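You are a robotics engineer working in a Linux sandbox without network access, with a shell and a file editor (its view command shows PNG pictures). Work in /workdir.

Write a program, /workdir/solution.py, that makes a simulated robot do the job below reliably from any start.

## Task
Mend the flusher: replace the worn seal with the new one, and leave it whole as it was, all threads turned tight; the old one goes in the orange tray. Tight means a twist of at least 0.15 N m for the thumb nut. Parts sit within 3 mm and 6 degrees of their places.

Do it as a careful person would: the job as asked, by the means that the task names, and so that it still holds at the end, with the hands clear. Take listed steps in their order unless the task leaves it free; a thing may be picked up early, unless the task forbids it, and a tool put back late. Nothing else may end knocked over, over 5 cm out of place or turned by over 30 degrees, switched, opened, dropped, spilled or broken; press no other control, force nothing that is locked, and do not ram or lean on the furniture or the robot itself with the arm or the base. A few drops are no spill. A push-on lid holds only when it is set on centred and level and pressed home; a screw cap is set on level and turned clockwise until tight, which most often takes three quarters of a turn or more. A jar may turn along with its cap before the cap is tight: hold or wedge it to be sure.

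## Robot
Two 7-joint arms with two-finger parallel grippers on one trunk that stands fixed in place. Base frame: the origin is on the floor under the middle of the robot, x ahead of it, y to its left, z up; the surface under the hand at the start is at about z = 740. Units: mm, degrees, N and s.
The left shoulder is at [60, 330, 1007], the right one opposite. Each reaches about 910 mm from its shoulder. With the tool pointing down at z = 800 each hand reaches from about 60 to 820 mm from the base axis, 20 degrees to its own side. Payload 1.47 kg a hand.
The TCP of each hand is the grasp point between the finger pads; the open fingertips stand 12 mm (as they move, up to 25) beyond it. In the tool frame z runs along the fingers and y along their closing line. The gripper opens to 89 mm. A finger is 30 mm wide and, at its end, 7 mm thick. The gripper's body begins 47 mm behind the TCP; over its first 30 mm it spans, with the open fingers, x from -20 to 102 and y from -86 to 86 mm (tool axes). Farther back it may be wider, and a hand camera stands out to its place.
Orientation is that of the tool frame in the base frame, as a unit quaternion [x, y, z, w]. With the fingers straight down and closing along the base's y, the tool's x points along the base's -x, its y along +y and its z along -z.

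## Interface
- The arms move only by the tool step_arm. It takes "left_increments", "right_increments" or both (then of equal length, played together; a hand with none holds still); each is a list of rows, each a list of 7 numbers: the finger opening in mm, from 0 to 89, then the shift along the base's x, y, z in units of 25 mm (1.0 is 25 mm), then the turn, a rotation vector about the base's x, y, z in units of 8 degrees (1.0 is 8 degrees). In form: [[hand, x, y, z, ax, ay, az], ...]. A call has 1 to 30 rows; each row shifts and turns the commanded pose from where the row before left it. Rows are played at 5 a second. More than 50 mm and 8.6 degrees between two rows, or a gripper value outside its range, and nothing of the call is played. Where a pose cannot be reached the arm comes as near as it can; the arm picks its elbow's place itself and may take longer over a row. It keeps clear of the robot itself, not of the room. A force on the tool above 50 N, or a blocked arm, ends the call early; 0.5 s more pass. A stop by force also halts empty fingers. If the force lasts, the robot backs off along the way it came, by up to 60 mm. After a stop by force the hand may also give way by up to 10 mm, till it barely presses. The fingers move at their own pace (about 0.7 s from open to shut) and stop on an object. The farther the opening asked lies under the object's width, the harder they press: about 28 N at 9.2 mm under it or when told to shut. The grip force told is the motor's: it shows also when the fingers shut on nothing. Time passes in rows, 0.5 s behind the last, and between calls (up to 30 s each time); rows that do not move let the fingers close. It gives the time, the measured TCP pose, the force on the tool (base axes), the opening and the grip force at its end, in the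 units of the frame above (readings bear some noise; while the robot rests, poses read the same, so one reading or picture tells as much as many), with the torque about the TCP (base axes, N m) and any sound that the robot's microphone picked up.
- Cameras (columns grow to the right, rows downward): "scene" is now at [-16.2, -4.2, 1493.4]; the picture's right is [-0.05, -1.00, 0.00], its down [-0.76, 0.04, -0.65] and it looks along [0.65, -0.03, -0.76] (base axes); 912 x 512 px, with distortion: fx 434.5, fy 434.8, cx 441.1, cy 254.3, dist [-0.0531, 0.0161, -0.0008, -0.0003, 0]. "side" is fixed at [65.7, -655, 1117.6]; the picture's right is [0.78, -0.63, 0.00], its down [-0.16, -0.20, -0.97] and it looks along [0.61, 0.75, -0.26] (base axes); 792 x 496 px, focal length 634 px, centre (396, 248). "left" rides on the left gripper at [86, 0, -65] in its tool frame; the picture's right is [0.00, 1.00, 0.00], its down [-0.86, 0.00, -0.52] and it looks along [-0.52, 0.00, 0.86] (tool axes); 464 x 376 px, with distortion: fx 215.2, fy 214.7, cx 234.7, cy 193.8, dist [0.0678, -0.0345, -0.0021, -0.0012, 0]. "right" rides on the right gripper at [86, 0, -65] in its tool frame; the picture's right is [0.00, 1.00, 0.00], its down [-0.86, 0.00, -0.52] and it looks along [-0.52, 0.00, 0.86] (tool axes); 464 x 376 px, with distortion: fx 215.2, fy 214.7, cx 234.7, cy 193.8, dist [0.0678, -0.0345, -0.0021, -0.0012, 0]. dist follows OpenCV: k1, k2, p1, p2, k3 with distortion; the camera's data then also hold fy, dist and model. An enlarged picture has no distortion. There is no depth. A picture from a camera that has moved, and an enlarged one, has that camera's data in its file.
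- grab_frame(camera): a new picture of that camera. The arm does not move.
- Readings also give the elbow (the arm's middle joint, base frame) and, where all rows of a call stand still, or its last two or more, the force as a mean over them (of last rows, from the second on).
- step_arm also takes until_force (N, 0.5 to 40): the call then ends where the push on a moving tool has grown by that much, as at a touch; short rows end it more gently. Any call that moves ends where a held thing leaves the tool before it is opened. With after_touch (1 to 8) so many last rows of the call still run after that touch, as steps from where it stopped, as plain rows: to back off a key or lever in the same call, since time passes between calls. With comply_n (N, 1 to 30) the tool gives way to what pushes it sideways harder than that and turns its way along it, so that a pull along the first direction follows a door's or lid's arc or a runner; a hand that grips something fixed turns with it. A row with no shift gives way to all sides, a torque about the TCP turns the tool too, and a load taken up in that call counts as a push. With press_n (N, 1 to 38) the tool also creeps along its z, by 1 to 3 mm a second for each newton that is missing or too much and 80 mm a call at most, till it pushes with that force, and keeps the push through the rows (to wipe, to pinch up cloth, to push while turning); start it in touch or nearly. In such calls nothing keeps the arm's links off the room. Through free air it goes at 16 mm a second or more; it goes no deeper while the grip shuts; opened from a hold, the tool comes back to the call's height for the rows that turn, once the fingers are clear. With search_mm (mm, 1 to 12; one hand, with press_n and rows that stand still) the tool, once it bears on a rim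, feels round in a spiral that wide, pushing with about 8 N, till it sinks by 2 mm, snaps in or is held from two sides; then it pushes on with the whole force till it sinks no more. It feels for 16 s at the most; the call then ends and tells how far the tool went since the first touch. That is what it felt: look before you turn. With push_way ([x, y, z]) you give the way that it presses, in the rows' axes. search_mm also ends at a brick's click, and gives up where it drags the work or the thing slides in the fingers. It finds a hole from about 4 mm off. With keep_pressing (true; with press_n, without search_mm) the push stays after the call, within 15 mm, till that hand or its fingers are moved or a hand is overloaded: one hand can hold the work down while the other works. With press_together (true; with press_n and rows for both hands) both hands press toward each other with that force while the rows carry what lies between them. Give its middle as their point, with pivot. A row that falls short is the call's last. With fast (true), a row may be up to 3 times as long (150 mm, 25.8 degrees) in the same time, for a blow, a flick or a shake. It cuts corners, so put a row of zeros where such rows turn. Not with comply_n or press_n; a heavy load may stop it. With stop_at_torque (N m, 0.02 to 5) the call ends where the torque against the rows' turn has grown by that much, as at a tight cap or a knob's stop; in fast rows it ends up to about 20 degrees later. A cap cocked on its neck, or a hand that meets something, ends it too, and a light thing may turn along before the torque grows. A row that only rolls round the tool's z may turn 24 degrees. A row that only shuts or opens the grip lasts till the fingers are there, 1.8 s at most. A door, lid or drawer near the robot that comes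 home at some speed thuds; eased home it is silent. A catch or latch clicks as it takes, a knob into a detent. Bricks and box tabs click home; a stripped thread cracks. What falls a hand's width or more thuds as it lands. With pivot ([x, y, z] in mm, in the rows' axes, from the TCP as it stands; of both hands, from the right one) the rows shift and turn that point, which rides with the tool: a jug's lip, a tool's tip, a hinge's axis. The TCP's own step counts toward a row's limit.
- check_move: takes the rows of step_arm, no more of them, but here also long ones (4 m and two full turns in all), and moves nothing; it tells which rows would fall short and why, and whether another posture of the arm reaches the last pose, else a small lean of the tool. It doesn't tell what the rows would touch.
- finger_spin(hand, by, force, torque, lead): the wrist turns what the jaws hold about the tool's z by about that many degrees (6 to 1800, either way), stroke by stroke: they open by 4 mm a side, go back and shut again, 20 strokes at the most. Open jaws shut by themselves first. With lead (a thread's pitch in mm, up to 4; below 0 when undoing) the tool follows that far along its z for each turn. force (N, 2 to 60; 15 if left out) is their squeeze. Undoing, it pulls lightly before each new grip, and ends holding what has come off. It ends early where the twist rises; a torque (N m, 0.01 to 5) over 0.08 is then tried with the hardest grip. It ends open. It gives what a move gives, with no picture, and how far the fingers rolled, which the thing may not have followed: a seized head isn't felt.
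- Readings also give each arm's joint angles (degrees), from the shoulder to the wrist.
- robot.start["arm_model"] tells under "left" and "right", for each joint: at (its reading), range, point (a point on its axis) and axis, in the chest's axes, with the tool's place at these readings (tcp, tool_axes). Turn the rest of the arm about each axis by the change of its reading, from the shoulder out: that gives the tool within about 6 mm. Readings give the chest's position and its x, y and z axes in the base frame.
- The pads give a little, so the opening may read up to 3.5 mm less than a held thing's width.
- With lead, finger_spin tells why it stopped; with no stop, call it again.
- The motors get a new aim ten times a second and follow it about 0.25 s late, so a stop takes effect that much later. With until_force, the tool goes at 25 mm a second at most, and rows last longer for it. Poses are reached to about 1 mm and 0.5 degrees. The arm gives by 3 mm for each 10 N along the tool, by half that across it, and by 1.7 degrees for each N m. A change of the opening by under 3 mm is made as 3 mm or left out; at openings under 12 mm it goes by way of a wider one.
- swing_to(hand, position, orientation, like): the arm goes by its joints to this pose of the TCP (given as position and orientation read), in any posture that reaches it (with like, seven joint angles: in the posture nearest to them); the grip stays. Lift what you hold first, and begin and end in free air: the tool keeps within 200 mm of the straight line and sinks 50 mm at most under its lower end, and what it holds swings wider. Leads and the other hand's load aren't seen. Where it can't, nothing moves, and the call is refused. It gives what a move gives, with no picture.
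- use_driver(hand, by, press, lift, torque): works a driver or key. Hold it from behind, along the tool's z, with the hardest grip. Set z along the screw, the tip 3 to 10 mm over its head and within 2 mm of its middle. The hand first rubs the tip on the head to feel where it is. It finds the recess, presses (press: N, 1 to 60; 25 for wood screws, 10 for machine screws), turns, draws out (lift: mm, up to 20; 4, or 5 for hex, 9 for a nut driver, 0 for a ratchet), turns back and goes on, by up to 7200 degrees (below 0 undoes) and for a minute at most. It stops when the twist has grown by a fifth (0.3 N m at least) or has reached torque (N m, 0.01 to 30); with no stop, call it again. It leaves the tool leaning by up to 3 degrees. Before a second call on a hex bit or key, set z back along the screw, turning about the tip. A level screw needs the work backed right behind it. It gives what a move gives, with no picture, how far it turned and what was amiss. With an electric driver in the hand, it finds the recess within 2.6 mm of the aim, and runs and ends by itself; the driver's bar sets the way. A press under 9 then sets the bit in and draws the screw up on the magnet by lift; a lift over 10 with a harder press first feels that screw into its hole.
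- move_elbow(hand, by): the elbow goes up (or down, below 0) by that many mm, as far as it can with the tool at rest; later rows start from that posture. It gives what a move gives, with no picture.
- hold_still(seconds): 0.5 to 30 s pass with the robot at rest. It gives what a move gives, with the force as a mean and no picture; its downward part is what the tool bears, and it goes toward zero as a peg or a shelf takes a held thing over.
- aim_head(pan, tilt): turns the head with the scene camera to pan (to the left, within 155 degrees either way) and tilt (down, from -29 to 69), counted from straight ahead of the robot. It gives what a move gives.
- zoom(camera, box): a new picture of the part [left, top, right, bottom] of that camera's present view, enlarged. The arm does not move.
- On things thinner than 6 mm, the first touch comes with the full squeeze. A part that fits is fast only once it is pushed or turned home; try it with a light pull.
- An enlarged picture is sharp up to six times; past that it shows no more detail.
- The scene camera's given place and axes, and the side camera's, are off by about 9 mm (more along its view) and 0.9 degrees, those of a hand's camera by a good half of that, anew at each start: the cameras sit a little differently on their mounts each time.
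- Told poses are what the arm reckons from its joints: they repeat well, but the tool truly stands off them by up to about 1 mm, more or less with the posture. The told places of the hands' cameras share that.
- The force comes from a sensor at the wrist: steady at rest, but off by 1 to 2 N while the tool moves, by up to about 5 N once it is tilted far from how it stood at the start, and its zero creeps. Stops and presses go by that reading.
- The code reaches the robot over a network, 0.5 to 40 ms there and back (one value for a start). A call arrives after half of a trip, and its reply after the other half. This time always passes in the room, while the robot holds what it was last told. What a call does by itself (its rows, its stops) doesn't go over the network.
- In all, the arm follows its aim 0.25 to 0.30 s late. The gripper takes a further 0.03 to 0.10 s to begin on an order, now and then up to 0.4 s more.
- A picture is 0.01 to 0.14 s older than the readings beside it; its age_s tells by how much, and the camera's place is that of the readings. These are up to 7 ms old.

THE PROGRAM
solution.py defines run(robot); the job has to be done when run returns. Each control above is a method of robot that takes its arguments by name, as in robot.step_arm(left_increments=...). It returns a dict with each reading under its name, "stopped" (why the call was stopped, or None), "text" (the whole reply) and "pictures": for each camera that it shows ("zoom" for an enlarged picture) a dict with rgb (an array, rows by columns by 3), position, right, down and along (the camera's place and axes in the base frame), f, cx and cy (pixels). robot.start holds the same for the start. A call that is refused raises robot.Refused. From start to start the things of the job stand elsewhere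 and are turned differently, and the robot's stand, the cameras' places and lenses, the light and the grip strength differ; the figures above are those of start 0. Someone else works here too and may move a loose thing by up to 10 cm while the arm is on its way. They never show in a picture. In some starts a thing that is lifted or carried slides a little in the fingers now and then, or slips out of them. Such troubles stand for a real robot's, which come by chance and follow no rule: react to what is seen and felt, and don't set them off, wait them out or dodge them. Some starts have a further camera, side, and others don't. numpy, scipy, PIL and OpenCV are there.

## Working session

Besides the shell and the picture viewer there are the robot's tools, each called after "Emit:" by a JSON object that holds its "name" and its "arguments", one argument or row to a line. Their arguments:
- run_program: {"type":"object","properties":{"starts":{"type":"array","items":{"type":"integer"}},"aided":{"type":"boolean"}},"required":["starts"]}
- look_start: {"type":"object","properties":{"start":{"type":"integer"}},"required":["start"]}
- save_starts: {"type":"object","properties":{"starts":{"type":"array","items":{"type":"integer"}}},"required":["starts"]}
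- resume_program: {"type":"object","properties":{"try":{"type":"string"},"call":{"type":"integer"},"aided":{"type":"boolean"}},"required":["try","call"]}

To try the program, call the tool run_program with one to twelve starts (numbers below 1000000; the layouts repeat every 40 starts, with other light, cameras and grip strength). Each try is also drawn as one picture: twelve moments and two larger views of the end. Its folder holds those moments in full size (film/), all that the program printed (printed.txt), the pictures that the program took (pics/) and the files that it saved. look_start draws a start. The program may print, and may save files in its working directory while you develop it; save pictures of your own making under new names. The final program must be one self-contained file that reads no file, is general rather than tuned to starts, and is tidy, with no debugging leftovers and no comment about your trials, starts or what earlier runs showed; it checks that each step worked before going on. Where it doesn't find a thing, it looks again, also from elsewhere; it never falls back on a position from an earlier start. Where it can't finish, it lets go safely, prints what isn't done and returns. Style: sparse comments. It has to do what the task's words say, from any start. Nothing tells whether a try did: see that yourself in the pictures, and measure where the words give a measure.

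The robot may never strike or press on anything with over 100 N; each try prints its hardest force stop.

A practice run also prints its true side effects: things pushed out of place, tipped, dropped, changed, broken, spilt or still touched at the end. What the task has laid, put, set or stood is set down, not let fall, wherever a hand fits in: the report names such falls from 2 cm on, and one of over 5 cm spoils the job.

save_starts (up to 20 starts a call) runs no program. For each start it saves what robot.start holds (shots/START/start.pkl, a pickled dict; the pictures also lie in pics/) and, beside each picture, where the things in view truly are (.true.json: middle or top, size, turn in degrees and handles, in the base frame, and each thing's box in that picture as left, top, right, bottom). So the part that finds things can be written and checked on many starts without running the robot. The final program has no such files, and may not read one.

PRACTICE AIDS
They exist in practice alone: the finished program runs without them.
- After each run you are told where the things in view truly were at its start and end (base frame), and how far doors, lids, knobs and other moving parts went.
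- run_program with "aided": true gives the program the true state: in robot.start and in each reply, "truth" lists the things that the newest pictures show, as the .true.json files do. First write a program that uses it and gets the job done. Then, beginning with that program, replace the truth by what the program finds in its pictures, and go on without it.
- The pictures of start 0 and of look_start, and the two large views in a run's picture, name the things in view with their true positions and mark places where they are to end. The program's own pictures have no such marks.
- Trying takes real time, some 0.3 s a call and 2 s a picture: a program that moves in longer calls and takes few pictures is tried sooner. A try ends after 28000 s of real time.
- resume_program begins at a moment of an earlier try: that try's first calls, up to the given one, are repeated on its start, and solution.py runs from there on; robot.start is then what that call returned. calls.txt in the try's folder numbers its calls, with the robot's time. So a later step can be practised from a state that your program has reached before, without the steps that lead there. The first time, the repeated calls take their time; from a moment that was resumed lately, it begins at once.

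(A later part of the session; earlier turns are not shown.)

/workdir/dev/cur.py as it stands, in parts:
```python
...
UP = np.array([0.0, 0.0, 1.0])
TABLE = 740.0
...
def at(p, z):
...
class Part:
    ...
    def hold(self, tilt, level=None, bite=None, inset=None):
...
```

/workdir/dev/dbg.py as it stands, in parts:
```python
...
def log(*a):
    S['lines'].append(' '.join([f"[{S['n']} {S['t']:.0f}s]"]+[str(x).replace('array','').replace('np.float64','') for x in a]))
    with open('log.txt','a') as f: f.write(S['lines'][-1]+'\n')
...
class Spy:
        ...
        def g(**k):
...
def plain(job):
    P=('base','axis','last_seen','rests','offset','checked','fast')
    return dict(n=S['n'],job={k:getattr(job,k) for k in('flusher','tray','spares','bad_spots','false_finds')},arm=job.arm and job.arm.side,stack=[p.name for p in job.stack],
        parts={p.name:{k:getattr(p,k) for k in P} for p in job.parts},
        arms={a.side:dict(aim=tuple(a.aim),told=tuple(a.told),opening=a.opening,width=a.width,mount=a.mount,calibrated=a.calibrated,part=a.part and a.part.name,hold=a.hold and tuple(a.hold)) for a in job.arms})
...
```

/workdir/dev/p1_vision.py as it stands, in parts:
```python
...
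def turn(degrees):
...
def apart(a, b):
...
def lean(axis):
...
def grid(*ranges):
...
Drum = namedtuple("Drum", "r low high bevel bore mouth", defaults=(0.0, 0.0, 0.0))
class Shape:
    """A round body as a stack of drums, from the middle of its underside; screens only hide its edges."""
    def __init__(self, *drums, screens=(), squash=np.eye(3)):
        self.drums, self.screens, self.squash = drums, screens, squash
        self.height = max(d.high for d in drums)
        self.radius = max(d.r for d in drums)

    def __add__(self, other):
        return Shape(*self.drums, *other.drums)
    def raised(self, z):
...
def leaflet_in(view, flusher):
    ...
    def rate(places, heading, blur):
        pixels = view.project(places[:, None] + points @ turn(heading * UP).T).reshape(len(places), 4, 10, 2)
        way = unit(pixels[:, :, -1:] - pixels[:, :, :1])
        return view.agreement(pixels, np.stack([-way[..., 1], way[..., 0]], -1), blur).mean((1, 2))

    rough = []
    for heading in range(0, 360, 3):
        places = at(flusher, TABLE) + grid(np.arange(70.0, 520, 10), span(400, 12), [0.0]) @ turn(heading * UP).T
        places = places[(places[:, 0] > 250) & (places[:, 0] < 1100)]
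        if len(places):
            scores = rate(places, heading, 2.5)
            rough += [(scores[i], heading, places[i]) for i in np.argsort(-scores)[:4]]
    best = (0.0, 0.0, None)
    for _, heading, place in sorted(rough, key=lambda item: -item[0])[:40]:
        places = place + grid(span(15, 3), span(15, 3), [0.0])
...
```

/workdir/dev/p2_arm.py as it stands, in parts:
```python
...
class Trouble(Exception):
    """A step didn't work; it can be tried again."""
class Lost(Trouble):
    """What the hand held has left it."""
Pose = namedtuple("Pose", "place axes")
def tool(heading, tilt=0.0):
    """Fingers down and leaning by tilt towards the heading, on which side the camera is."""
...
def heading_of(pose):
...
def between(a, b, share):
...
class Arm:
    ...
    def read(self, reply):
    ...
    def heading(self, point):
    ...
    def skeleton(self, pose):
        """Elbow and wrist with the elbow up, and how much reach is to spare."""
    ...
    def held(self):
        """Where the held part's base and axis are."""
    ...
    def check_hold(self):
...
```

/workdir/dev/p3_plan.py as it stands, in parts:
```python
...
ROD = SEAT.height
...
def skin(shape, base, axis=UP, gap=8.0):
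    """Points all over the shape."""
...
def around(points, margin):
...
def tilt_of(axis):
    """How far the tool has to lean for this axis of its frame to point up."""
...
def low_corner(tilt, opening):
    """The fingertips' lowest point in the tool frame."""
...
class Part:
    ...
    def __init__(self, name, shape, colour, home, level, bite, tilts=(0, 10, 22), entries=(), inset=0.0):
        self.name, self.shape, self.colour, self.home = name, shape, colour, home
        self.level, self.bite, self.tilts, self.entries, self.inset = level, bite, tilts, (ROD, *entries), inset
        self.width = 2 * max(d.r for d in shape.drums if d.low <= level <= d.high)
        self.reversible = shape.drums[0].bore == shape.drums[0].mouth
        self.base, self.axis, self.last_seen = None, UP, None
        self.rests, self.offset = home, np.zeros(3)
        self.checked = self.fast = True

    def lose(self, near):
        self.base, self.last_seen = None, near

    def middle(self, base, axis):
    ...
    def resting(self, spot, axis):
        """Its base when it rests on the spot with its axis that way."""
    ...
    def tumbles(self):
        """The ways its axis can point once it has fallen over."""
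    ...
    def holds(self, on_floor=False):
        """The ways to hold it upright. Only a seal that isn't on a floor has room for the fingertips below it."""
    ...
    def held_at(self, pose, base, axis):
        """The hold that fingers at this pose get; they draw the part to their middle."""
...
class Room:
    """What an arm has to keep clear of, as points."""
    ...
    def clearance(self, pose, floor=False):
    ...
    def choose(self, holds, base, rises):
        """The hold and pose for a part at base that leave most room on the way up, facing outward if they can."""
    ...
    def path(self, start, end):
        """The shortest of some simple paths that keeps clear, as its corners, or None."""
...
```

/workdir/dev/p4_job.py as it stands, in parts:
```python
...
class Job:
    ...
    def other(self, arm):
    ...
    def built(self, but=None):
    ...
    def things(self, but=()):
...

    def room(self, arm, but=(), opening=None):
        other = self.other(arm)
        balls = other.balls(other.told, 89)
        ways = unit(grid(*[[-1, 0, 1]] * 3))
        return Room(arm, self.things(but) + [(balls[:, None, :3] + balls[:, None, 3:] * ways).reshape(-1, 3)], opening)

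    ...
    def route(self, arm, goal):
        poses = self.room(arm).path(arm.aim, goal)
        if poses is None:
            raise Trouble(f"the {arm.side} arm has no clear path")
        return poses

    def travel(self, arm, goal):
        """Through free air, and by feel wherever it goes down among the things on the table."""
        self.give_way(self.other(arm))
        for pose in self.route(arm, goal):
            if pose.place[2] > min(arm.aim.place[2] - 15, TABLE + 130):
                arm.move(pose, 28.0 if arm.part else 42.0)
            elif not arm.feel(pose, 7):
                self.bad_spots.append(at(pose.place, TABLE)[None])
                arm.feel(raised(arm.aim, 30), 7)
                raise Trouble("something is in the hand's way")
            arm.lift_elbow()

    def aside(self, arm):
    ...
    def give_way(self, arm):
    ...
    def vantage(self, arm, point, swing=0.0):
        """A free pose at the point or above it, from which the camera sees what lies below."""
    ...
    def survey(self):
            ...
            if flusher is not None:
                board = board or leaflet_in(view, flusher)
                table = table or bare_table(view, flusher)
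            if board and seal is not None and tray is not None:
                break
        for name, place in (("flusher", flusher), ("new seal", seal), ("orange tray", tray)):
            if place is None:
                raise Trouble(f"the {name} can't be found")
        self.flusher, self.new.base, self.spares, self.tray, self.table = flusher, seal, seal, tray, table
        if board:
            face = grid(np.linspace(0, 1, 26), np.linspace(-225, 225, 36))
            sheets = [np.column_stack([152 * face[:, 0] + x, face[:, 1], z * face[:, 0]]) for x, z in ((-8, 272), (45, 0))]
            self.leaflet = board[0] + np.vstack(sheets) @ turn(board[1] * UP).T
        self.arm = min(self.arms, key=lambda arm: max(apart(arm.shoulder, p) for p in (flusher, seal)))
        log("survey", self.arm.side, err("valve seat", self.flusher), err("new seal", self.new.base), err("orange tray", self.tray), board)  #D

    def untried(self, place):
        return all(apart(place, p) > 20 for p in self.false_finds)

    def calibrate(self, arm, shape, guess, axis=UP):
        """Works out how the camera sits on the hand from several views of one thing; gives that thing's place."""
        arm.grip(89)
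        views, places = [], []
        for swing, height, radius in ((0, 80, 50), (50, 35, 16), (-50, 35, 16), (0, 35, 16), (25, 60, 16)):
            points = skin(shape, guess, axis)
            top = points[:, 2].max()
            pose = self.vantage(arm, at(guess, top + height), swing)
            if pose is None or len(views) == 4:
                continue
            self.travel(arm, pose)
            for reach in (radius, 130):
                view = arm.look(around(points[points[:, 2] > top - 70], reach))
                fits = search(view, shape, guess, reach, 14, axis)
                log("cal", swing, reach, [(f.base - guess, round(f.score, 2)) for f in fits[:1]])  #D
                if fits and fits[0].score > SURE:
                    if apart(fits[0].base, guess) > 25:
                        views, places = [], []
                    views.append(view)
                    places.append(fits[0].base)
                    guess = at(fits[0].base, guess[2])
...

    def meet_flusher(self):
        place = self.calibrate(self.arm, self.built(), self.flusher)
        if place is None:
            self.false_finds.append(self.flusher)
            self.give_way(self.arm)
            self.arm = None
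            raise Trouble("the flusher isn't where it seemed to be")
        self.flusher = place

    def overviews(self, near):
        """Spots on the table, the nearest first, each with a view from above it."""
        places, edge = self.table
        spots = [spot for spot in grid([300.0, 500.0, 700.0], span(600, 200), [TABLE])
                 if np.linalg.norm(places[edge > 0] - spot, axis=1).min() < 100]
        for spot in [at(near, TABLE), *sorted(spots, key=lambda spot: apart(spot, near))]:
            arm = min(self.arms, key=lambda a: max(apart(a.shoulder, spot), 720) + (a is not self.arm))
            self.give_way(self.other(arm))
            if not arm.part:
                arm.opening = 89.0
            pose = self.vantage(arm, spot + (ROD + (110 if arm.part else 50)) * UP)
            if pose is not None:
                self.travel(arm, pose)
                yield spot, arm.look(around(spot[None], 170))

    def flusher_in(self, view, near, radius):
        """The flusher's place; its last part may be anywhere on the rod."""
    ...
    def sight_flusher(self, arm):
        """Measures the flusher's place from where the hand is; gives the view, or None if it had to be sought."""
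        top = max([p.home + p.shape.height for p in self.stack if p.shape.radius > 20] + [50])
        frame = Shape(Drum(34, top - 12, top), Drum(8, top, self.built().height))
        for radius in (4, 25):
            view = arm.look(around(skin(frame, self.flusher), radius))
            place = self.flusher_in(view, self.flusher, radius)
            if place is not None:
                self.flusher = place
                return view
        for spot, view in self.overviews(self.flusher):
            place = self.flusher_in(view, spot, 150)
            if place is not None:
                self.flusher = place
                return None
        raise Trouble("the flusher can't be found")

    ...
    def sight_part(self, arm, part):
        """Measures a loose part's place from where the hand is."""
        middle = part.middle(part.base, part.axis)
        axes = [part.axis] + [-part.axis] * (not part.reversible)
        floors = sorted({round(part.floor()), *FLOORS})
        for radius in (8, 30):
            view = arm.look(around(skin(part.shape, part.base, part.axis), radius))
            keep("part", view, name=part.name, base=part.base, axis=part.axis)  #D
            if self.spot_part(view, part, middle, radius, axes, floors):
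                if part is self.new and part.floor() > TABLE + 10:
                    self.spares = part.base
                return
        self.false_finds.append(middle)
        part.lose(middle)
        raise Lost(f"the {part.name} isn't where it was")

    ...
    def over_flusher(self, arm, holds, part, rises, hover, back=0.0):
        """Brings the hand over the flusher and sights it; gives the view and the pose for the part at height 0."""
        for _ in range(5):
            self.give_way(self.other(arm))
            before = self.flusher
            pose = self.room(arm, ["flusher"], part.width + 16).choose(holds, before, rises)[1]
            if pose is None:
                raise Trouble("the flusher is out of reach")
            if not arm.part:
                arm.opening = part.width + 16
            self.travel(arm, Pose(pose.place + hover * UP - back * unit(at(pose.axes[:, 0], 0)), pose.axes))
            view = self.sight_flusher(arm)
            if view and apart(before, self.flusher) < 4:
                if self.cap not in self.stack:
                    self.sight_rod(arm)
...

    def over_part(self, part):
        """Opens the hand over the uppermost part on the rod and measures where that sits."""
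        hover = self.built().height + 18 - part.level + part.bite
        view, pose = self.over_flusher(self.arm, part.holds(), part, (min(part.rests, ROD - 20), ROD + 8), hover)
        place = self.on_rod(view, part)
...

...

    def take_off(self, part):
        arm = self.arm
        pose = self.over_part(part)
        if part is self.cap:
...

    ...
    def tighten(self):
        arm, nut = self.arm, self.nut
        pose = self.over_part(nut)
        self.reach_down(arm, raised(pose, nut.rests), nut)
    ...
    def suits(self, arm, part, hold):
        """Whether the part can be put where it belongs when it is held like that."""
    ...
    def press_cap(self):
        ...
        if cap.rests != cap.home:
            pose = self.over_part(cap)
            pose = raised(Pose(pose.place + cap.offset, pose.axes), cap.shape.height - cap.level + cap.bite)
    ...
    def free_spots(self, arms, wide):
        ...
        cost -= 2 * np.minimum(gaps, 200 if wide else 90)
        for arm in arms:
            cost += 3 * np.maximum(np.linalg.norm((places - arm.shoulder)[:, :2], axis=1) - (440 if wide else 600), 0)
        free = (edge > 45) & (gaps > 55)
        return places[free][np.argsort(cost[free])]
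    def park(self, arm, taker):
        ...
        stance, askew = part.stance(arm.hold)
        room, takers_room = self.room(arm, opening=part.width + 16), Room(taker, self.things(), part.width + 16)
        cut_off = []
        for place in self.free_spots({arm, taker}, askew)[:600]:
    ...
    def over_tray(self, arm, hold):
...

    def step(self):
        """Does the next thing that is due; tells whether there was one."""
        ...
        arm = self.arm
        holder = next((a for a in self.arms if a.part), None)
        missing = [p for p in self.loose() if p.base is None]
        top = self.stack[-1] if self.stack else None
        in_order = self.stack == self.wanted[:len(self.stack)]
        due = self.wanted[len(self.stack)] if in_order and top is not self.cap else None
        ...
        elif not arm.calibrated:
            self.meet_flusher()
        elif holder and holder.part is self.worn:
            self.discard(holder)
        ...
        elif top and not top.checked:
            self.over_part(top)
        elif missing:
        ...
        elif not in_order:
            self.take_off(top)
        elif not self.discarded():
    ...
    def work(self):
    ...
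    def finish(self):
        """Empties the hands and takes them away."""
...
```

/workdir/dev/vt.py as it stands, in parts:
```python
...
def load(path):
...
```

```bash
cd /workdir; python3 dev/mont.py dev/m1.png 3 600 shots/{2,11,14,24,30,17}/pics/000_scene.png
cd dev; cat > dry.py <<'E'
"""Planning-only simulation with perfect perception and random mishaps."""
import sys,pickle,time,traceback
import p4_job,dbg,p2_arm
from p4_job import *
np.set_printoptions(precision=0,suppress=True,linewidth=200)
L=pickle.load(open('layouts.pkl','rb'))
class Refused(Exception): pass
def simulate(s,seed=0,mishaps=0.0,verbose=False):
    lay=L[s]; rng=np.random.default_rng(seed*100+s); notes=[]; say=(lambda *a:print('   ',*a)) if verbose else (lambda *a:None)
    def note(*a): notes.append(' '.join(map(str,a))); say(*a)
    p4_job.log=lambda *a: note(*a) if a[0]=='TROUBLE' else None
    p4_job.save_state=lambda job:None; p4_job.keep=lambda *a,**k:None; p4_job.print=lambda *a:None
    class R: start=lay['start']
    R.Refused=Refused
    true={}; stats=dict(moves=0,length=0.0,low=99,picks=0)
    def drop(arm):
        part=arm.part; b=arm.held()[0]
        for _ in range(200):
            spot=at(b+rng.normal(0,35,3),TABLE); axes=part.tumbles(); axis=UP if not axes or rng.random()<0.4 else axes[rng.integers(len(axes))] if rng.random()<0.8 else axes[-1]
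            base=part.resting(spot,axis)
            if cKDTree(np.vstack(job.things())).query(skin(part.shape,base,axis))[0].min()>7 and spot[0]>310: break
        else: return
        true[part]=(base,axis); arm.width=0; note('drop',part.name,base,np.round(axis*10))
    class A(Arm):
        def play(self,goal,step,**o):
            n=np.linalg.norm(goal.place-self.aim.place); stats['moves']+=1; stats['length']+=n
            if self.skeleton(goal)[2]<0: note('UNREACHABLE',goal.place)
            fell=self.part and n>60 and apart(goal.place,self.aim.place)>30 and rng.random()<mishaps
            if fell: self.told=between(self.aim,goal,rng.random()); drop(self)
            self.aim=self.told=goal; self.stopped=''
            self.check_hold(); return True
        def feel(self,goal,force=4,step=5):
            if self.part and apart(self.held()[0],job.flusher)>20:
                floor=TABLE+4*(apart(self.held()[0],job.tray)<50)
                z=skin(self.part.shape,goal.place+goal.axes@self.hold.base,goal.axes@self.hold.axis)[:,2].min()
                if z<floor-0.5: self.play(raised(goal,floor-z),1); return False
            if self.part and apart(self.held()[0],job.flusher)<20:
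                z=(goal.place+goal.axes@self.hold.base)[2]-TABLE-self.part.home
                if z<-0.5: self.play(raised(goal,-z),1); return False
            return self.play(goal,step)
        def grip(self,opening): self.opening=self.width=float(np.clip(opening,0,89))
        def let_go(self,opening):
            if self.part: 
                b,a=self.held(); true[self.part]=(b,a if abs(a[2])<0.9 else UP*np.sign(a[2]))
            Arm.let_go(self,opening)
        def lift_elbow(self): pass
        def swing(self,goal): self.aim=self.told=goal
        def look(self,points=None): return 'view'
    p4_job.Arm=A
    class J(Job):
        def survey(self):
            for arm in self.arms: arm.swing(self.aside(arm))
            places=grid(np.arange(290,1100,20.0),np.arange(-700,700,20.0),[TABLE]); edge=np.minimum(places[:,0]-280,700-np.abs(places[:,1]))
            self.settle(lay['flusher'],lay['seal'],lay['tray'],(places,edge),lay['board'])
            true[self.new]=(lay['seal'],UP)
        def calibrate(self,arm,shape,guess,axis=UP):
            top=skin(shape,guess,axis)[:,2].max(); n=0
            for swing,height in((0,80),(50,35),(-50,35),(0,35),(25,60)):
                pose=self.vantage(arm,at(guess,top+height),swing)
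                if pose is not None and n<4: self.travel(arm,pose); n+=1
            if n>=3: arm.calibrated=True
            else: note('poor calibration',n)
            if arm is not self.arm: note('second arm')
            return guess
        def close_on(self,arm,part,base,axis=UP):
            arm.width=part.width; arm.opening=part.width-12; arm.part,arm.hold=part,part.held_at(arm.told,base,axis); stats['picks']+=1
            say('grip',arm.side,part.name,base,'tilt',round(tilt_of(UP@arm.told.axes)),'swing',round((heading_of(arm.told)-arm.heading(base)+180)%360-180))
        def sight_flusher(self,arm): return 'view'
        def sight_rod(self,arm): pass
        def on_rod(self,view,part): return self.flusher+part.home*UP
        def sight_hold(self,arm): return False
        def sight_part(self,arm,part):
            b,a=true[part]
            if apart(b,part.base)>30: part.lose(part.base); raise Lost('moved '+part.name)
            part.base,part.axis=b,a
        def spot_part(self,view,part,near,radius,axes,floors):
            if apart(true[part][0],near)<radius: part.base,part.axis=true[part]; return True
        def unscrew(self,pose): self.close_on(self.arm,self.nut,self.flusher+self.nut.home*UP)
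        def tighten(self): self.over_part(self.nut); self.nut.fast=True
        def set_down(self,arm,place):
            part=arm.part; Job.set_down(self,arm,place); say('down',arm.side,part.name,place,np.round(part.axis*10))
            if part is not self.worn and rng.random()<mishaps/2:
                for _ in range(50):
                    b=true[part][0]+at(rng.uniform(-70,70,2),0)
                    if cKDTree(np.vstack(self.things([part]))).query(skin(part.shape,b,true[part][1]))[0].min()>10 and b[0]>310:
                        true[part]=(b,true[part][1]); note('shifted',part.name,b); break
    job=J(R); p4_job.tray_in=lambda *a:(job.tray,True)
    t0=time.time(); end='ok'
    try: job.work()
    except Trouble as t: end='FAIL '+str(t)
    except Exception: end='CRASH '+traceback.format_exc()
    try: job.finish()
    except Exception: end+=' CRASH '+traceback.format_exc()
    return f"{s}/{seed} {end} picks {stats['picks']} len {stats['length']/1000:.0f} cpu {time.time()-t0:.0f} {notes if end!='ok' or not mishaps else [n for n in notes if n.startswith(('TROUBLE','UNREACH','poor')) and 'left the' not in n and 'moved' not in n]}"
if __name__=='__main__':
    from multiprocessing import Pool
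    starts=eval(sys.argv[1]); mis=float(sys.argv[2]) if len(sys.argv)>2 else 0; seed=int(sys.argv[3]) if len(sys.argv)>3 else 0
    if isinstance(starts,int): print(simulate(starts,seed,mis,True))
    else:
        with Pool(2) as p:
            for r in p.starmap(simulate,[(s,seed,mis) for s in starts],1): print(r[:420])
E
python3 - <<'E'
s=open('p4_job.py').read()
old=s[s.index("        self.flusher, self.new.base, self.spares, self.tray, self.table = flusher"):s.index("        if board:\n            face")]
s=s.replace(old,'''        self.settle(flusher, seal, tray, table, board)

    def settle(self, flusher, seal, tray, table, board):
'''+old)
open('p4_job.py','w').write(s)
E
export OMP_NUM_THREADS=1 OPENBLAS_NUM_THREADS=1; time python3 dry.py 13
```

```text
    grip right rod cap [ 656. -115.  876.] tilt 0 swing 0
    down right rod cap [ 650. -260.  740.] [ 0.  0. 10.]
    grip right thumb nut [ 656. -115.  858.] tilt 0 swing 0
    down right thumb nut [ 630. -360.  740.] [ 0.  0. 10.]
    grip right valve cage [ 656. -115.  775.] tilt 0 swing 0
    down right valve cage [ 710. -220.  740.] [ 0.  0. 10.]
    grip right float [ 656. -115.  812.] tilt 0 swing 0
    down right float [ 690. -320.  740.] [ 0.  0. 10.]
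    grip right lift tube [ 656. -115.  796.] tilt 0 swing 0
    down right lift tube [ 530. -460.  740.] [ 0.  0. 10.]
    grip right worn seal [ 656. -115.  790.] tilt 34 swing 65
    down right worn seal [410. 160. 740.] [ 0.  0. 10.]
    second arm
    grip left worn seal [410. 160. 740.] tilt 44 swing 0
    down left worn seal [653. 106. 744.] [ 0.  0. 10.]
    grip right new seal [ 699. -523.  754.] tilt 34 swing 20
    grip right lift tube [ 530. -460.  740.] tilt 0 swing 0
    grip right float [ 690. -320.  740.] tilt 0 swing 20
    grip right valve cage [ 710. -220.  740.] tilt 0 swing 0
    grip right thumb nut [ 630. -360.  740.] tilt 0 swing 0
    grip right rod cap [ 650. -260.  740.] tilt 0 swing 0
13/0 ok picks 13 len 15 cpu 3 ['second arm']
real	0m3.817s
user	0m3.730s
sys	0m0.076s
```

View /workdir/dev/m1.png

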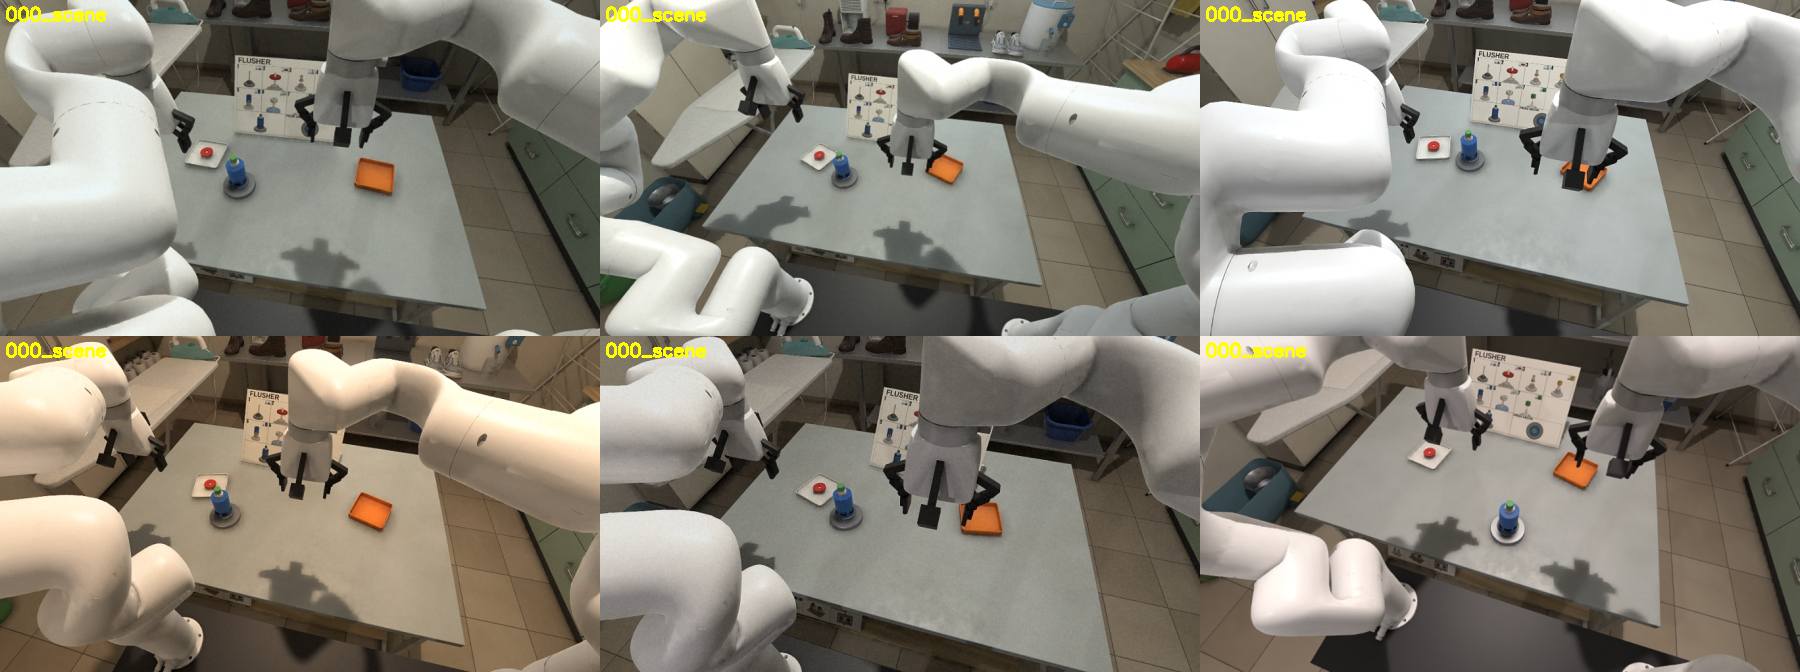

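```bash
cd /workdir; grep -h survey runs/0*_start{2,11,14,24,30}/log.txt | sed 's/np.float64//' | cut -c1-200; cd dev; python3 - <<'E'
import pickle,numpy as np
L=pickle.load(open('layouts.pkl','rb'))
for s in (2,11,14,24,30): L[s]['board']=(np.array([810.,170,740]),0.0)
pickle.dump(L,open('layouts.pkl','wb'))
E
cat > t15.py <<'E'
import pickle
from p4_job import *
import p4_job
p4_job.log=lambda *a:None
L=pickle.load(open('layouts.pkl','rb'))
for s,lay in L.items():
    class R: start=lay['start']
    job=Job(R); job.settle(lay['flusher'],lay['seal'],lay['tray'],None,lay['board']); job.stack=[job.worn]
    for a in job.arms: a.aim=a.told=job.aside(a)
    out=[]
    for a in (job.arm,job.other(job.arm)):
        room=job.room(a,['flusher'],64)
        h,p=room.choose(job.worn.holds(),job.flusher,(50,ROD+8))
        t=[job.over_tray(a,x) for x in job.worn.holds(True)]
        f=lambda p:None if p is None else round((heading_of(p)-a.heading(p.place)+180)%360-180)
        out.append((a.side,h and round(tilt_of(h.axis)),f(p),p and round(min(room.clearance(raised(p,z)) for z in (50,100,150))),[f(x) for x in t]))
    if out[0][4][0] is None or out[0][2]!=0: print(s,out)
E
python3 t15.py
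```

```text
[5 9s] survey left err [-20.7  -5.3] err [-14.3  -3.7] err [-18.4   0. ] (([772.3, 164.7, 740. ]), (0.0))
[5 9s] survey left err [-20.6  -5.5] err [-14.3  -3.9] err [-16.6   2. ] (([770.4, 164.5, 740. ]), (0.0))
[5 9s] survey left err [ -4.8 -10.1] err [ 5.6 -5.4] err [  5.3 -11.9] (([799.4, 165.2, 740. ]), (355.0))
[5 9s] survey left err [-0.1 -5.9] err [11.5 -2.3] err [3.5 0.6] (([889.9, 101.1, 740. ]), (0.0))
[6 10s] survey left err [-16.    9.5] err [-13.4  14.1] err [-11.4  21.3] (([769. , 233.7, 740. ]), (356.0))
3 [('left', 34, 0, 40, [None, None, None]), ('right', 34, 0, 40, [0, 0, 0])]
6 [('left', 34, 0, 40, [None, 20, None]), ('right', 34, 0, 40, [0, 0, None])]
10 [('right', 34, 40, 20, [None, None, None]), ('left', 34, -20, 31, [-20, -20, 0])]
12 [('left', 34, 0, 40, [None, 0, None]), ('right', 34, 0, 40, [0, 0, 0])]
13 [('right', 34, 65, 36, [None, None, None]), ('left', 34, -40, 15, [-40, -40, 0])]
23 [('left', 34, 0, 34, [None, 0, None]), ('right', 34, 0, 40, [0, 0, 0])]
27 [('left', 34, 0, 40, [None, None, None]), ('right', 34, 0, 40, [0, 0, 0])]
33 [('left', 34, 0, 40, [None, 0, None]), ('right', 34, 0, 40, [0, 0, 0])]
34 [('right', 34, 65, 40, [None, None, None]), ('left', 34, -40, 36, [-20, -20, 0])]
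35 [('right', 34, 40, 19, [None, None, None]), ('left', 34, -40, 29, [-20, -20, 0])]
37 [('left', 34, 0, 40, [None, None, None]), ('right', 34, 0, 40, [0, 0, 0])]
38 [('right', 34, 20, 14, [None, None, None]), ('left', 34, -20, 40, [0, 0, 0])]grep: runs/0*_start30/log.txt: No such file or directory
```

```bash
cd /workdir/dev; python3 - <<'E'
s=open('p4_job.py').read()
def rep(a,b,n=1):
    global s
    assert s.count(a)>=1,a
    if n: assert s.count(a)==n,(a,s.count(a))
    s=s.replace(a,b)
rep('''    def room(self, arm, but=(), opening=None):
        other = self.other(arm)
        balls = other.balls(other.told, 89)
''','''    def room(self, arm, but=(), opening=None, others_pose=None):
        balls = self.other(arm).balls(others_pose or self.aside(self.other(arm)), 89)
''')
rep("poses = self.room(arm).path(arm.aim, goal)","poses = self.room(arm, others_pose=self.other(arm).told).path(arm.aim, goal)")
rep('''        room, takers_room = self.room(arm, opening=part.width + 16), Room(taker, self.things(), part.width + 16)
''','''        room, takers_room = (self.room(a, opening=part.width + 16) for a in (arm, taker))
''')
rep('''        for _ in range(5):
            self.give_way(self.other(arm))
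            before = self.flusher
''','''        for _ in range(5):
            before = self.flusher
''')
rep('''            for arm in arms:
                self.give_way(self.other(arm))
                before, pose''','''            for arm in arms:
                before, pose''')
rep('''            self.give_way(self.other(arm))
            if not arm.part:
                arm.opening = 89.0
''','''            if not arm.part:
                arm.opening = 89.0
''')
# calibration frame
rep('''            points = skin(shape, guess, axis)
            top = points[:, 2].max()
            pose = self.vantage(arm, at(guess, top + height), swing)
''','''            points = skin(shape, guess, axis)
            pose = self.vantage(arm, at(guess, points[:, 2].max() + height), swing)
''')
rep("view = arm.look(around(points[points[:, 2] > top - 70], reach))","view = arm.look(around(points[(points - guess) @ axis > shape.brim - 35], reach))")
rep('''    def meet_flusher(self):
        place = self.calibrate(self.arm, self.built(), self.flusher)
        if place is None:
            self.false_finds.append(self.flusher)
            self.give_way(self.arm)
            self.arm = None
            raise Trouble("the flusher isn't where it seemed to be")
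        self.flusher = place
''','''    def meet_flusher(self, arm):
        place = self.calibrate(arm, self.built(), self.flusher)
        if place is not None:
            self.flusher = place
        elif self.arm.calibrated:
            self.seek_flusher()
        else:
            self.false_finds.append(self.flusher)
            self.give_way(arm)
            self.arm = None
            raise Trouble("the flusher isn't where it seemed to be")
''')
rep('''        top = max([p.home + p.shape.height for p in self.stack if p.shape.radius > 20] + [50])
        frame = Shape(Drum(34, top - 12, top), Drum(8, top, self.built().height))
''','''        built = self.built()
        frame = Shape(Drum(34, built.brim - 12, built.brim), Drum(8, built.brim, built.height))
''')
rep('''                return view
        for spot, view in self.overviews(self.flusher):
            place = self.flusher_in(view, spot, 150)
            if place is not None:
                self.flusher = place
                return None
''','''                return view
        self.seek_flusher()
        return None

    def seek_flusher(self):
        for spot, view in self.overviews(self.flusher):
            place = self.flusher_in(view, spot, 150)
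            if place is not None:
                self.flusher = place
                return
''')
rep("def over_part(self, part):","def over_part(self, arm, part):")
rep("self.over_flusher(self.arm, part.holds(), part,","self.over_flusher(arm, part.holds(), part,")
rep('''    def take_off(self, part):
        arm = self.arm
        pose = self.over_part(part)''','''    def take_off(self, arm, part):
        pose = self.over_part(arm, part)''')
rep("self.over_part(nut)","self.over_part(arm, nut)",2)
rep("self.over_part(cap)","self.over_part(arm, cap)",2)
rep("self.over_part(top)","self.over_part(arm, top)")
rep("self.take_off(top)","self.take_off(arm, top)",2)
rep("            self.meet_flusher()\n","            self.meet_flusher(arm)\n")
rep('''        arm = self.arm
        holder = next''','''        holder = next''')
rep('''        in_order = self.stack ==''','''        arm = self.remover() if top is self.worn else self.arm
        in_order = self.stack ==''')
rep('''    def step(self):''','''    def remover(self):
        """The arm to take the worn seal off with: if there is one, that which can also reach the tray."""
        for arm in (self.arm, self.other(self.arm)):
            room = self.room(arm, ["flusher"], self.worn.width + 16)
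            hold = room.choose(self.worn.holds(), self.flusher, (self.worn.home, ROD + 8))[0]
            if hold and self.suits(arm, self.worn, hold):
                return arm
        return self.arm

    def step(self):''')
rep("        return all(apart(place, p) > 20 for p in self.false_finds)","        return sum(apart(place, p) < 20 for p in self.false_finds) < 2")
rep('''        axes = [part.axis] + [-part.axis] * (not part.reversible)
''','''        axes = [part.axis, -part.axis] if part.strayed and not part.reversible else [part.axis]
''')
rep('''                if part is self.new and part.floor() > TABLE + 10:''','''                part.strayed = part.strayed and lean(part.axis) > 20
                if part is self.new and part.floor() > TABLE + 10:''')
open('p4_job.py','w').write(s)
s=open('p3_plan.py').read()
rep("        self.checked = self.fast = True\n","        self.checked, self.fast, self.strayed = True, True, False\n")
rep("        self.base, self.last_seen = None, near\n","        self.base, self.last_seen, self.strayed = None, near, True\n")
open('p3_plan.py','w').write(s)
s=open('p1_vision.py').read()
rep("        self.radius = max(d.r for d in drums)\n","        self.radius = max(d.r for d in drums)\n        self.brim = max((d.high for d in drums if d.r > 20), default=0)\n")
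open('p1_vision.py','w').write(s)
s=open('dbg.py').read()
rep("'checked','fast')","'checked','fast','strayed')")
open('dbg.py','w').write(s)
s=open('dry.py').read()
rep("self.over_part(self.nut)","self.over_part(self.arm,self.nut)")
open('dry.py','w').write(s)
E
export OMP_NUM_THREADS=1 OPENBLAS_NUM_THREADS=1; time python3 dry.py 'range(40)'
```

```text
0/0 ok picks 12 len 10 cpu 2 []
1/0 ok picks 12 len 10 cpu 2 []
2/0 ok picks 12 len 10 cpu 2 []
3/0 ok picks 12 len 14 cpu 2 ['second arm']
4/0 ok picks 12 len 10 cpu 2 []
5/0 ok picks 12 len 10 cpu 2 []
6/0 ok picks 12 len 15 cpu 2 ['second arm']
7/0 ok picks 12 len 10 cpu 2 []
8/0 ok picks 12 len 10 cpu 2 []
9/0 ok picks 12 len 10 cpu 2 []
10/0 ok picks 12 len 16 cpu 4 ['second arm']
11/0 ok picks 12 len 10 cpu 2 []
12/0 ok picks 12 len 14 cpu 2 ['second arm']
13/0 ok picks 12 len 16 cpu 3 ['second arm']
14/0 ok picks 12 len 10 cpu 2 []
15/0 ok picks 12 len 10 cpu 2 []
16/0 ok picks 12 len 10 cpu 1 []
17/0 ok picks 12 len 10 cpu 1 []
18/0 ok picks 12 len 10 cpu 2 []
19/0 ok picks 12 len 10 cpu 2 []
20/0 ok picks 12 len 11 cpu 2 []
21/0 ok picks 12 len 10 cpu 2 []
22/0 ok picks 12 len 10 cpu 2 []
23/0 ok picks 12 len 14 cpu 2 ['second arm']
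24/0 ok picks 12 len 10 cpu 2 []
25/0 ok picks 12 len 10 cpu 2 []
26/0 ok picks 12 len 10 cpu 2 []
27/0 ok picks 12 len 15 cpu 2 ['second arm']
28/0 ok picks 12 len 10 cpu 2 []
29/0 ok picks 12 len 10 cpu 2 []
30/0 ok picks 12 len 10 cpu 2 []
31/0 ok picks 12 len 10 cpu 2 []
32/0 ok picks 12 len 11 cpu 2 []
33/0 ok picks 12 len 15 cpu 2 ['second arm']
34/0 ok picks 12 len 15 cpu 4 ['second arm']
35/0 ok picks 12 len 15 cpu 3 ['second arm']
36/0 ok picks 12 len 10 cpu 2 []
37/0 ok picks 12 len 14 cpu 2 ['second arm']
38/0 ok picks 12 len 15 cpu 2 ['second arm']
39/0 ok picks 12 len 10 cpu 2 []
real	0m40.096s
user	1m18.761s
sys	0m0.192s
```

```bash
cd /workdir/dev; export OMP_NUM_THREADS=1 OPENBLAS_NUM_THREADS=1; time python3 dry.py 'range(40)' 0.12 1 | grep -v "ok picks.*\[\]"
```

```text
0/1 FAIL there is no room for the thumb nut picks 12 len 10 cpu 29 ['drop thumb nut [510. 157. 754.] [-10.   3.   0.]', 'TROUBLE the thumb nut has left the hand', 'drop float [517.  89. 740.] [ 0.  0. 10.]', 'TROUBLE the float has left the hand', 'TROUBLE there is no room for the thumb nut', 'TROUBLE there is no room for the thumb nut', 'TROUBLE there is no room for the thumb nut']
2/1 FAIL there is no room for the float picks 9 len 7 cpu 34 ['drop float [631. 204. 762.] [-10.   3.   0.]', 'TROUBLE the float has left the hand', 'drop new seal [443. 332. 740.] [ 0.  0. 10.]', 'TROUBLE the new seal has left the hand', 'TROUBLE there is no room for the float', 'TROUBLE there is no room for the float', 'TROUBLE there is no room for the float']
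4/1 FAIL there is no room for the lift tube picks 8 len 7 cpu 38 ['drop float [560. -14. 740.] [ 0.  0. 10.]', 'TROUBLE the float has left the hand', 'drop lift tube [390. 172. 794.] [ -0.  -0. -10.]', 'TROUBLE the lift tube has left the hand', 'TROUBLE there is no room for the lift tube', 'TROUBLE there is no room for the lift tube', 'TROUBLE there is no room for the lift tube']
6/1 FAIL there is no room for the thumb nut picks 14 len 24 cpu 34 ['drop rod cap [600. 188. 740.] [ 0.  0. 10.]', 'TROUBLE the rod cap has left the hand', 'shifted thumb nut [509. 140. 740.]', 'drop float [466. 102. 740.] [ 0.  0. 10.]', 'TROUBLE the float has left the hand', 'second arm', 'drop lift tube [343. 426. 794.] [ -0.  -0. -10.]', 'TROUBLE the lift tube has left the hand', 'TROUBLE moved thumb nut', 'drop 
10/1 FAIL the float is out of reach picks 8 len 11 cpu 2 ['drop valve cage [ 747. -229.  740.] [ 0.  0. 10.]', 'TROUBLE the valve cage has left the hand', 'drop float [ 648. -181.  762.] [10.  0.  0.]', 'TROUBLE the float has left the hand', 'second arm', 'TROUBLE the float is out of reach', 'TROUBLE the float is out of reach', 'TROUBLE the float is out of reach']
11/1 FAIL the work doesn't get on picks 56 len 19 cpu 6 ['drop lift tube [457. 303. 794.] [ -0.  -0. -10.]', 'TROUBLE the lift tube has left the hand', 'drop new seal [702. 582. 740.] [ 0.  0. 10.]', 'TROUBLE the new seal has left the hand', 'shifted lift tube [436. 279. 762.]', 'TROUBLE moved lift tube', 'shifted lift tube [356. 203. 762.]', 'TROUBLE moved lift tube', 'shifted lift tube [438. 232. 762.]', 'shifted l
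12/1 FAIL the lift tube is out of reach picks 9 len 10 cpu 2 ['drop rod cap [545.  49. 757.] [ -0.  -0. -10.]', 'TROUBLE the rod cap has left the hand', 'drop valve cage [454. 108. 740.] [ 0.  0. 10.]', 'TROUBLE the valve cage has left the hand', 'drop lift tube [455. 227. 762.] [ 5. -8. -2.]', 'TROUBLE the lift tube has left the hand', 'second arm', 'drop worn seal [ 592. -163.  740.] [ 0.  0. 10.]', 'TROUBLE the wo
13/1 FAIL there is no room for the rod cap picks 14 len 17 cpu 16 ['drop rod cap [ 651. -218.  751.] [ 3. 10.  0.]', 'TROUBLE the rod cap has left the hand', 'drop thumb nut [ 576. -198.  740.] [ 0.  0. 10.]', 'TROUBLE the thumb nut has left the hand', 'second arm', 'drop new seal [ 686. -351.  740.] [ 0.  0. 10.]', 'TROUBLE the new seal has left the hand', 'TROUBLE there is no room for the rod cap', 'TROUBLE there i
15/1 FAIL there is no room for the thumb nut picks 11 len 9 cpu 25 ['drop thumb nut [439.  78. 754.] [ 3. 10.  0.]', 'TROUBLE the thumb nut has left the hand', 'drop lift tube [528.  37. 740.] [ 0.  0. 10.]', 'TROUBLE the lift tube has left the hand', 'TROUBLE there is no room for the thumb nut', 'TROUBLE there is no room for the thumb nut', 'TROUBLE there is no room for the thumb nut']
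20/1 FAIL there is no room for the rod cap picks 12 len 10 cpu 27 ['drop rod cap [554. 175. 751.] [-3. 10.  0.]', 'TROUBLE the rod cap has left the hand', 'drop thumb nut [599.  39. 740.] [ 0.  0. 10.]', 'TROUBLE the thumb nut has left the hand', 'drop float [616. 116. 762.] [-10.   3.   0.]', 'TROUBLE the float has left the hand', 'TROUBLE there is no room for the rod cap', 'TROUBLE there is no room for the rod cap'
27/1 FAIL there is no room for the rod cap picks 17 len 18 cpu 33 ['drop rod cap [617.  26. 757.] [ -0.  -0. -10.]', 'TROUBLE the rod cap has left the hand', 'second arm', 'drop worn seal [751.  41. 740.] [ 0.  0. 10.]', 'TROUBLE the worn seal has left the hand', 'drop new seal [679. 256. 740.] [ 0.  0. 10.]', 'TROUBLE the new seal has left the hand', 'drop float [480. -63. 762.] [5. 9. 0.]', 'TROUBLE the float has l
28/1 FAIL there is no room for the float picks 9 len 8 cpu 30 ['drop thumb nut [557. 218. 754.] [-10.   3.   0.]', 'TROUBLE the thumb nut has left the hand', 'drop float [614.  31. 762.] [5. 9. 0.]', 'TROUBLE the float has left the hand', 'TROUBLE there is no room for the float', 'TROUBLE there is no room for the float', 'TROUBLE there is no room for the float']
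29/1 FAIL there is no room for the lift tube picks 9 len 12 cpu 38 ['drop lift tube [620. 252. 794.] [ -0.  -0. -10.]', 'TROUBLE the lift tube has left the hand', 'drop worn seal [701.  48. 740.] [ 0.  0. 10.]', 'TROUBLE the worn seal has left the hand', 'second arm', 'TROUBLE there is no room for the lift tube', 'TROUBLE there is no room for the lift tube', 'TROUBLE there is no room for the lift tube']
30/1 FAIL there is no room for the float picks 11 len 10 cpu 30 ['drop rod cap [462. 395. 740.] [ 0.  0. 10.]', 'TROUBLE the rod cap has left the hand', 'shifted thumb nut [598. 256. 740.]', 'drop worn seal [531. 273. 740.] [ 0.  0. 10.]', 'TROUBLE the worn seal has left the hand', 'second arm', 'drop float [454. 497. 762.] [ 0. 10.  0.]', 'TROUBLE the float has left the hand', 'TROUBLE there is no room for the float
31/1 FAIL there is no room for the float picks 13 len 14 cpu 33 ['drop thumb nut [484. 144. 754.] [-7.  7.  0.]', 'TROUBLE the thumb nut has left the hand', 'drop float [610. 100. 762.] [-5.  9.  0.]', 'TROUBLE the float has left the hand', 'drop worn seal [619.  41. 740.] [ 0.  0. 10.]', 'TROUBLE the worn seal has left the hand', 'second arm', 'drop lift tube [519.  91. 762.] [-3.  9. -2.]', 'TROUBLE the lift tube h
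32/1 FAIL the left arm has no clear path picks 8 len 8 cpu 2 ['drop lift tube [562. -31. 762.] [ 9. -3. -2.]', 'TROUBLE the lift tube has left the hand', 'TROUBLE the left arm has no clear path', 'TROUBLE the left arm has no clear path', 'TROUBLE the left arm has no clear path']
34/1 FAIL the right arm has no clear path picks 7 len 11 cpu 9 ['second arm', 'drop lift tube [373.  70. 762.] [ 9. -3. -2.]', 'TROUBLE the lift tube has left the hand', 'TROUBLE the right arm has no clear path', 'TROUBLE the right arm has no clear path', 'TROUBLE the right arm has no clear path']
35/1 FAIL the worn seal is out of reach picks 6 len 9 cpu 4 ['drop lift tube [ 369. -480.  762.] [ 0. 10. -2.]', 'TROUBLE the lift tube has left the hand', 'second arm', 'drop worn seal [733. -98. 740.] [ 0.  0. 10.]', 'TROUBLE the worn seal has left the hand', 'TROUBLE the worn seal is out of reach', 'TROUBLE the worn seal is out of reach', 'TROUBLE the worn seal is out of reach']
36/1 FAIL there is no room for the rod cap picks 18 len 17 cpu 28 ['drop rod cap [573. 120. 751.] [-7.  7.  0.]', 'TROUBLE the rod cap has left the hand', 'drop worn seal [643. -83. 740.] [ 0.  0. 10.]', 'TROUBLE the worn seal has left the hand', 'second arm', 'drop valve cage [ 494. -102.  769.] [5. 9. 0.]', 'TROUBLE the valve cage has left the hand', 'drop valve cage [405. -51. 769.] [ 5. -9.  0.]', 'TROUBLE the va
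39/1 FAIL there is no room for the thumb nut picks 15 len 12 cpu 30 ['drop thumb nut [491.  -1. 755.] [7. 7. 0.]', 'TROUBLE the thumb nut has left the hand', 'drop lift tube [422.  15. 762.] [ 9.  3. -2.]', 'TROUBLE the lift tube has left the hand', 'drop new seal [512. 325. 740.] [ 0.  0. 10.]', 'TROUBLE the new seal has left the hand', 'drop new seal [471. 138. 740.] [ 0.  0. 10.]', 'TROUBLE the new seal has left t
real	4m17.746s
user	8m10.082s
sys	0m0.330s
```

```bash
cd /workdir/dev; cat > t16.py <<'E'
import pickle
from p4_job import *
import p4_job
np.set_printoptions(precision=0,suppress=True,linewidth=200)
p4_job.log=lambda *a:None
L=pickle.load(open('layouts.pkl','rb')); lay=L[0]
class R: start=lay['start']
job=Job(R); job.settle(lay['flusher'],lay['seal'],lay['tray'],None,lay['board'])
arm=job.arm
for part in (job.cap,job.float,job.tube,job.cage):
  for tilt in (-42,-36,-26,54,64):
    out=[]
    for dist in (300,380,460,540,620,700):
        axes=tool(-40,tilt); spot=at(arm.shoulder+dist*turn(-40*UP)[:,0],TABLE)
        pose=Pose(spot+2*UP-axes@low_corner(tilt,part.width),axes)
        b=arm.balls(pose,part.width+16); g=b[:,2]-TABLE-b[:,3]; g[b[:,3]<=12]=99
        k=g.argmin(); out.append((dist,round(arm.skeleton(pose)[2]),round(g[k]),int(k),round(b[k,3])))
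    print(part.name,tilt,out)
E
python3 t16.py | head -10; export OMP_NUM_THREADS=1; python3 dry.py 2 0.12 1 | tail -12 | cut -c1-200
```

```text
rod cap -42 [(300, 234, 8, 3, 25), (380, 154, 8, 3, 25), (460, 74, 8, 3, 25), (540, -6, 8, 3, 25), (620, -86, 8, 3, 25), (700, -166, 8, 3, 25)]
rod cap -36 [(300, 256, 21, 3, 25), (380, 182, 21, 3, 25), (460, 102, 21, 3, 25), (540, 22, 21, 3, 25), (620, -58, 21, 3, 25), (700, -138, 21, 3, 25)]
rod cap -26 [(300, 207, 41, 3, 25), (380, 231, 41, 3, 25), (460, 151, 41, 3, 25), (540, 71, 41, 3, 25), (620, -9, 41, 3, 25), (700, -89, 41, 3, 25)]
rod cap 54 [(300, -86, 32, 18, 21), (380, -6, 32, 18, 21), (460, 74, 32, 18, 21), (540, 154, 32, 18, 21), (620, 234, 4, 47, 170), (700, 179, 3, 47, 171)]
rod cap 64 [(300, -101, 6, 44, 60), (380, -21, 6, 44, 60), (460, 59, 6, 44, 60), (540, 139, 6, 44, 60), (620, 219, 6, 44, 60), (700, 175, 3, 47, 132)]
float -42 [(300, 235, 7, 3, 25), (380, 155, 7, 3, 25), (460, 75, 7, 3, 25), (540, -5, 7, 3, 25), (620, -85, 7, 3, 25), (700, -165, 7, 3, 25)]
float -36 [(300, 255, 20, 3, 25), (380, 183, 20, 3, 25), (460, 103, 20, 3, 25), (540, 23, 20, 3, 25), (620, -57, 20, 3, 25), (700, -137, 20, 3, 25)]
float -26 [(300, 207, 40, 3, 25), (380, 231, 40, 3, 25), (460, 152, 40, 3, 25), (540, 72, 40, 3, 25), (620, -8, 40, 3, 25), (700, -88, 40, 3, 25)]
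float 54 [(300, -85, 33, 18, 21), (380, -5, 33, 18, 21), (460, 75, 33, 18, 21), (540, 155, 33, 18, 21), (620, 235, 3, 47, 170), (700, 177, 2, 47, 171)]
float 64 [(300, -100, 6, 44, 60), (380, -20, 6, 44, 60), (460, 60, 6, 44, 60), (540, 140, 6, 44, 60), (620, 220, 6, 44, 60), (700, 174, 1, 47, 133)]
    down left lift tube [390. 300. 740.] [ 0.  0. 10.]
    grip left worn seal [513. 275. 790.] tilt 34 swing 0
    down left worn seal [ 627. -190.  744.] [ 0.  0. 10.]
    grip left new seal [640. 441. 754.] tilt 34 swing -20
    drop new seal [443. 332. 740.] [ 0.  0. 10.]
    TROUBLE the new seal has left the hand
    grip left lift tube [390. 300. 740.] tilt 22 swing 0
    grip left float [631. 204. 762.] tilt -26 swing -3
    TROUBLE there is no room for the float
    TROUBLE there is no room for the float
    TROUBLE there is no room for the float
2/1 FAIL there is no room for the float picks 9 len 7 cpu 31 ['drop float [631. 204. 762.] [-10.   3.   0.]', 'TROUBLE the float has left the hand', 'drop new seal [443. 332. 740.] [ 0.  0. 10.]', 'TR
```

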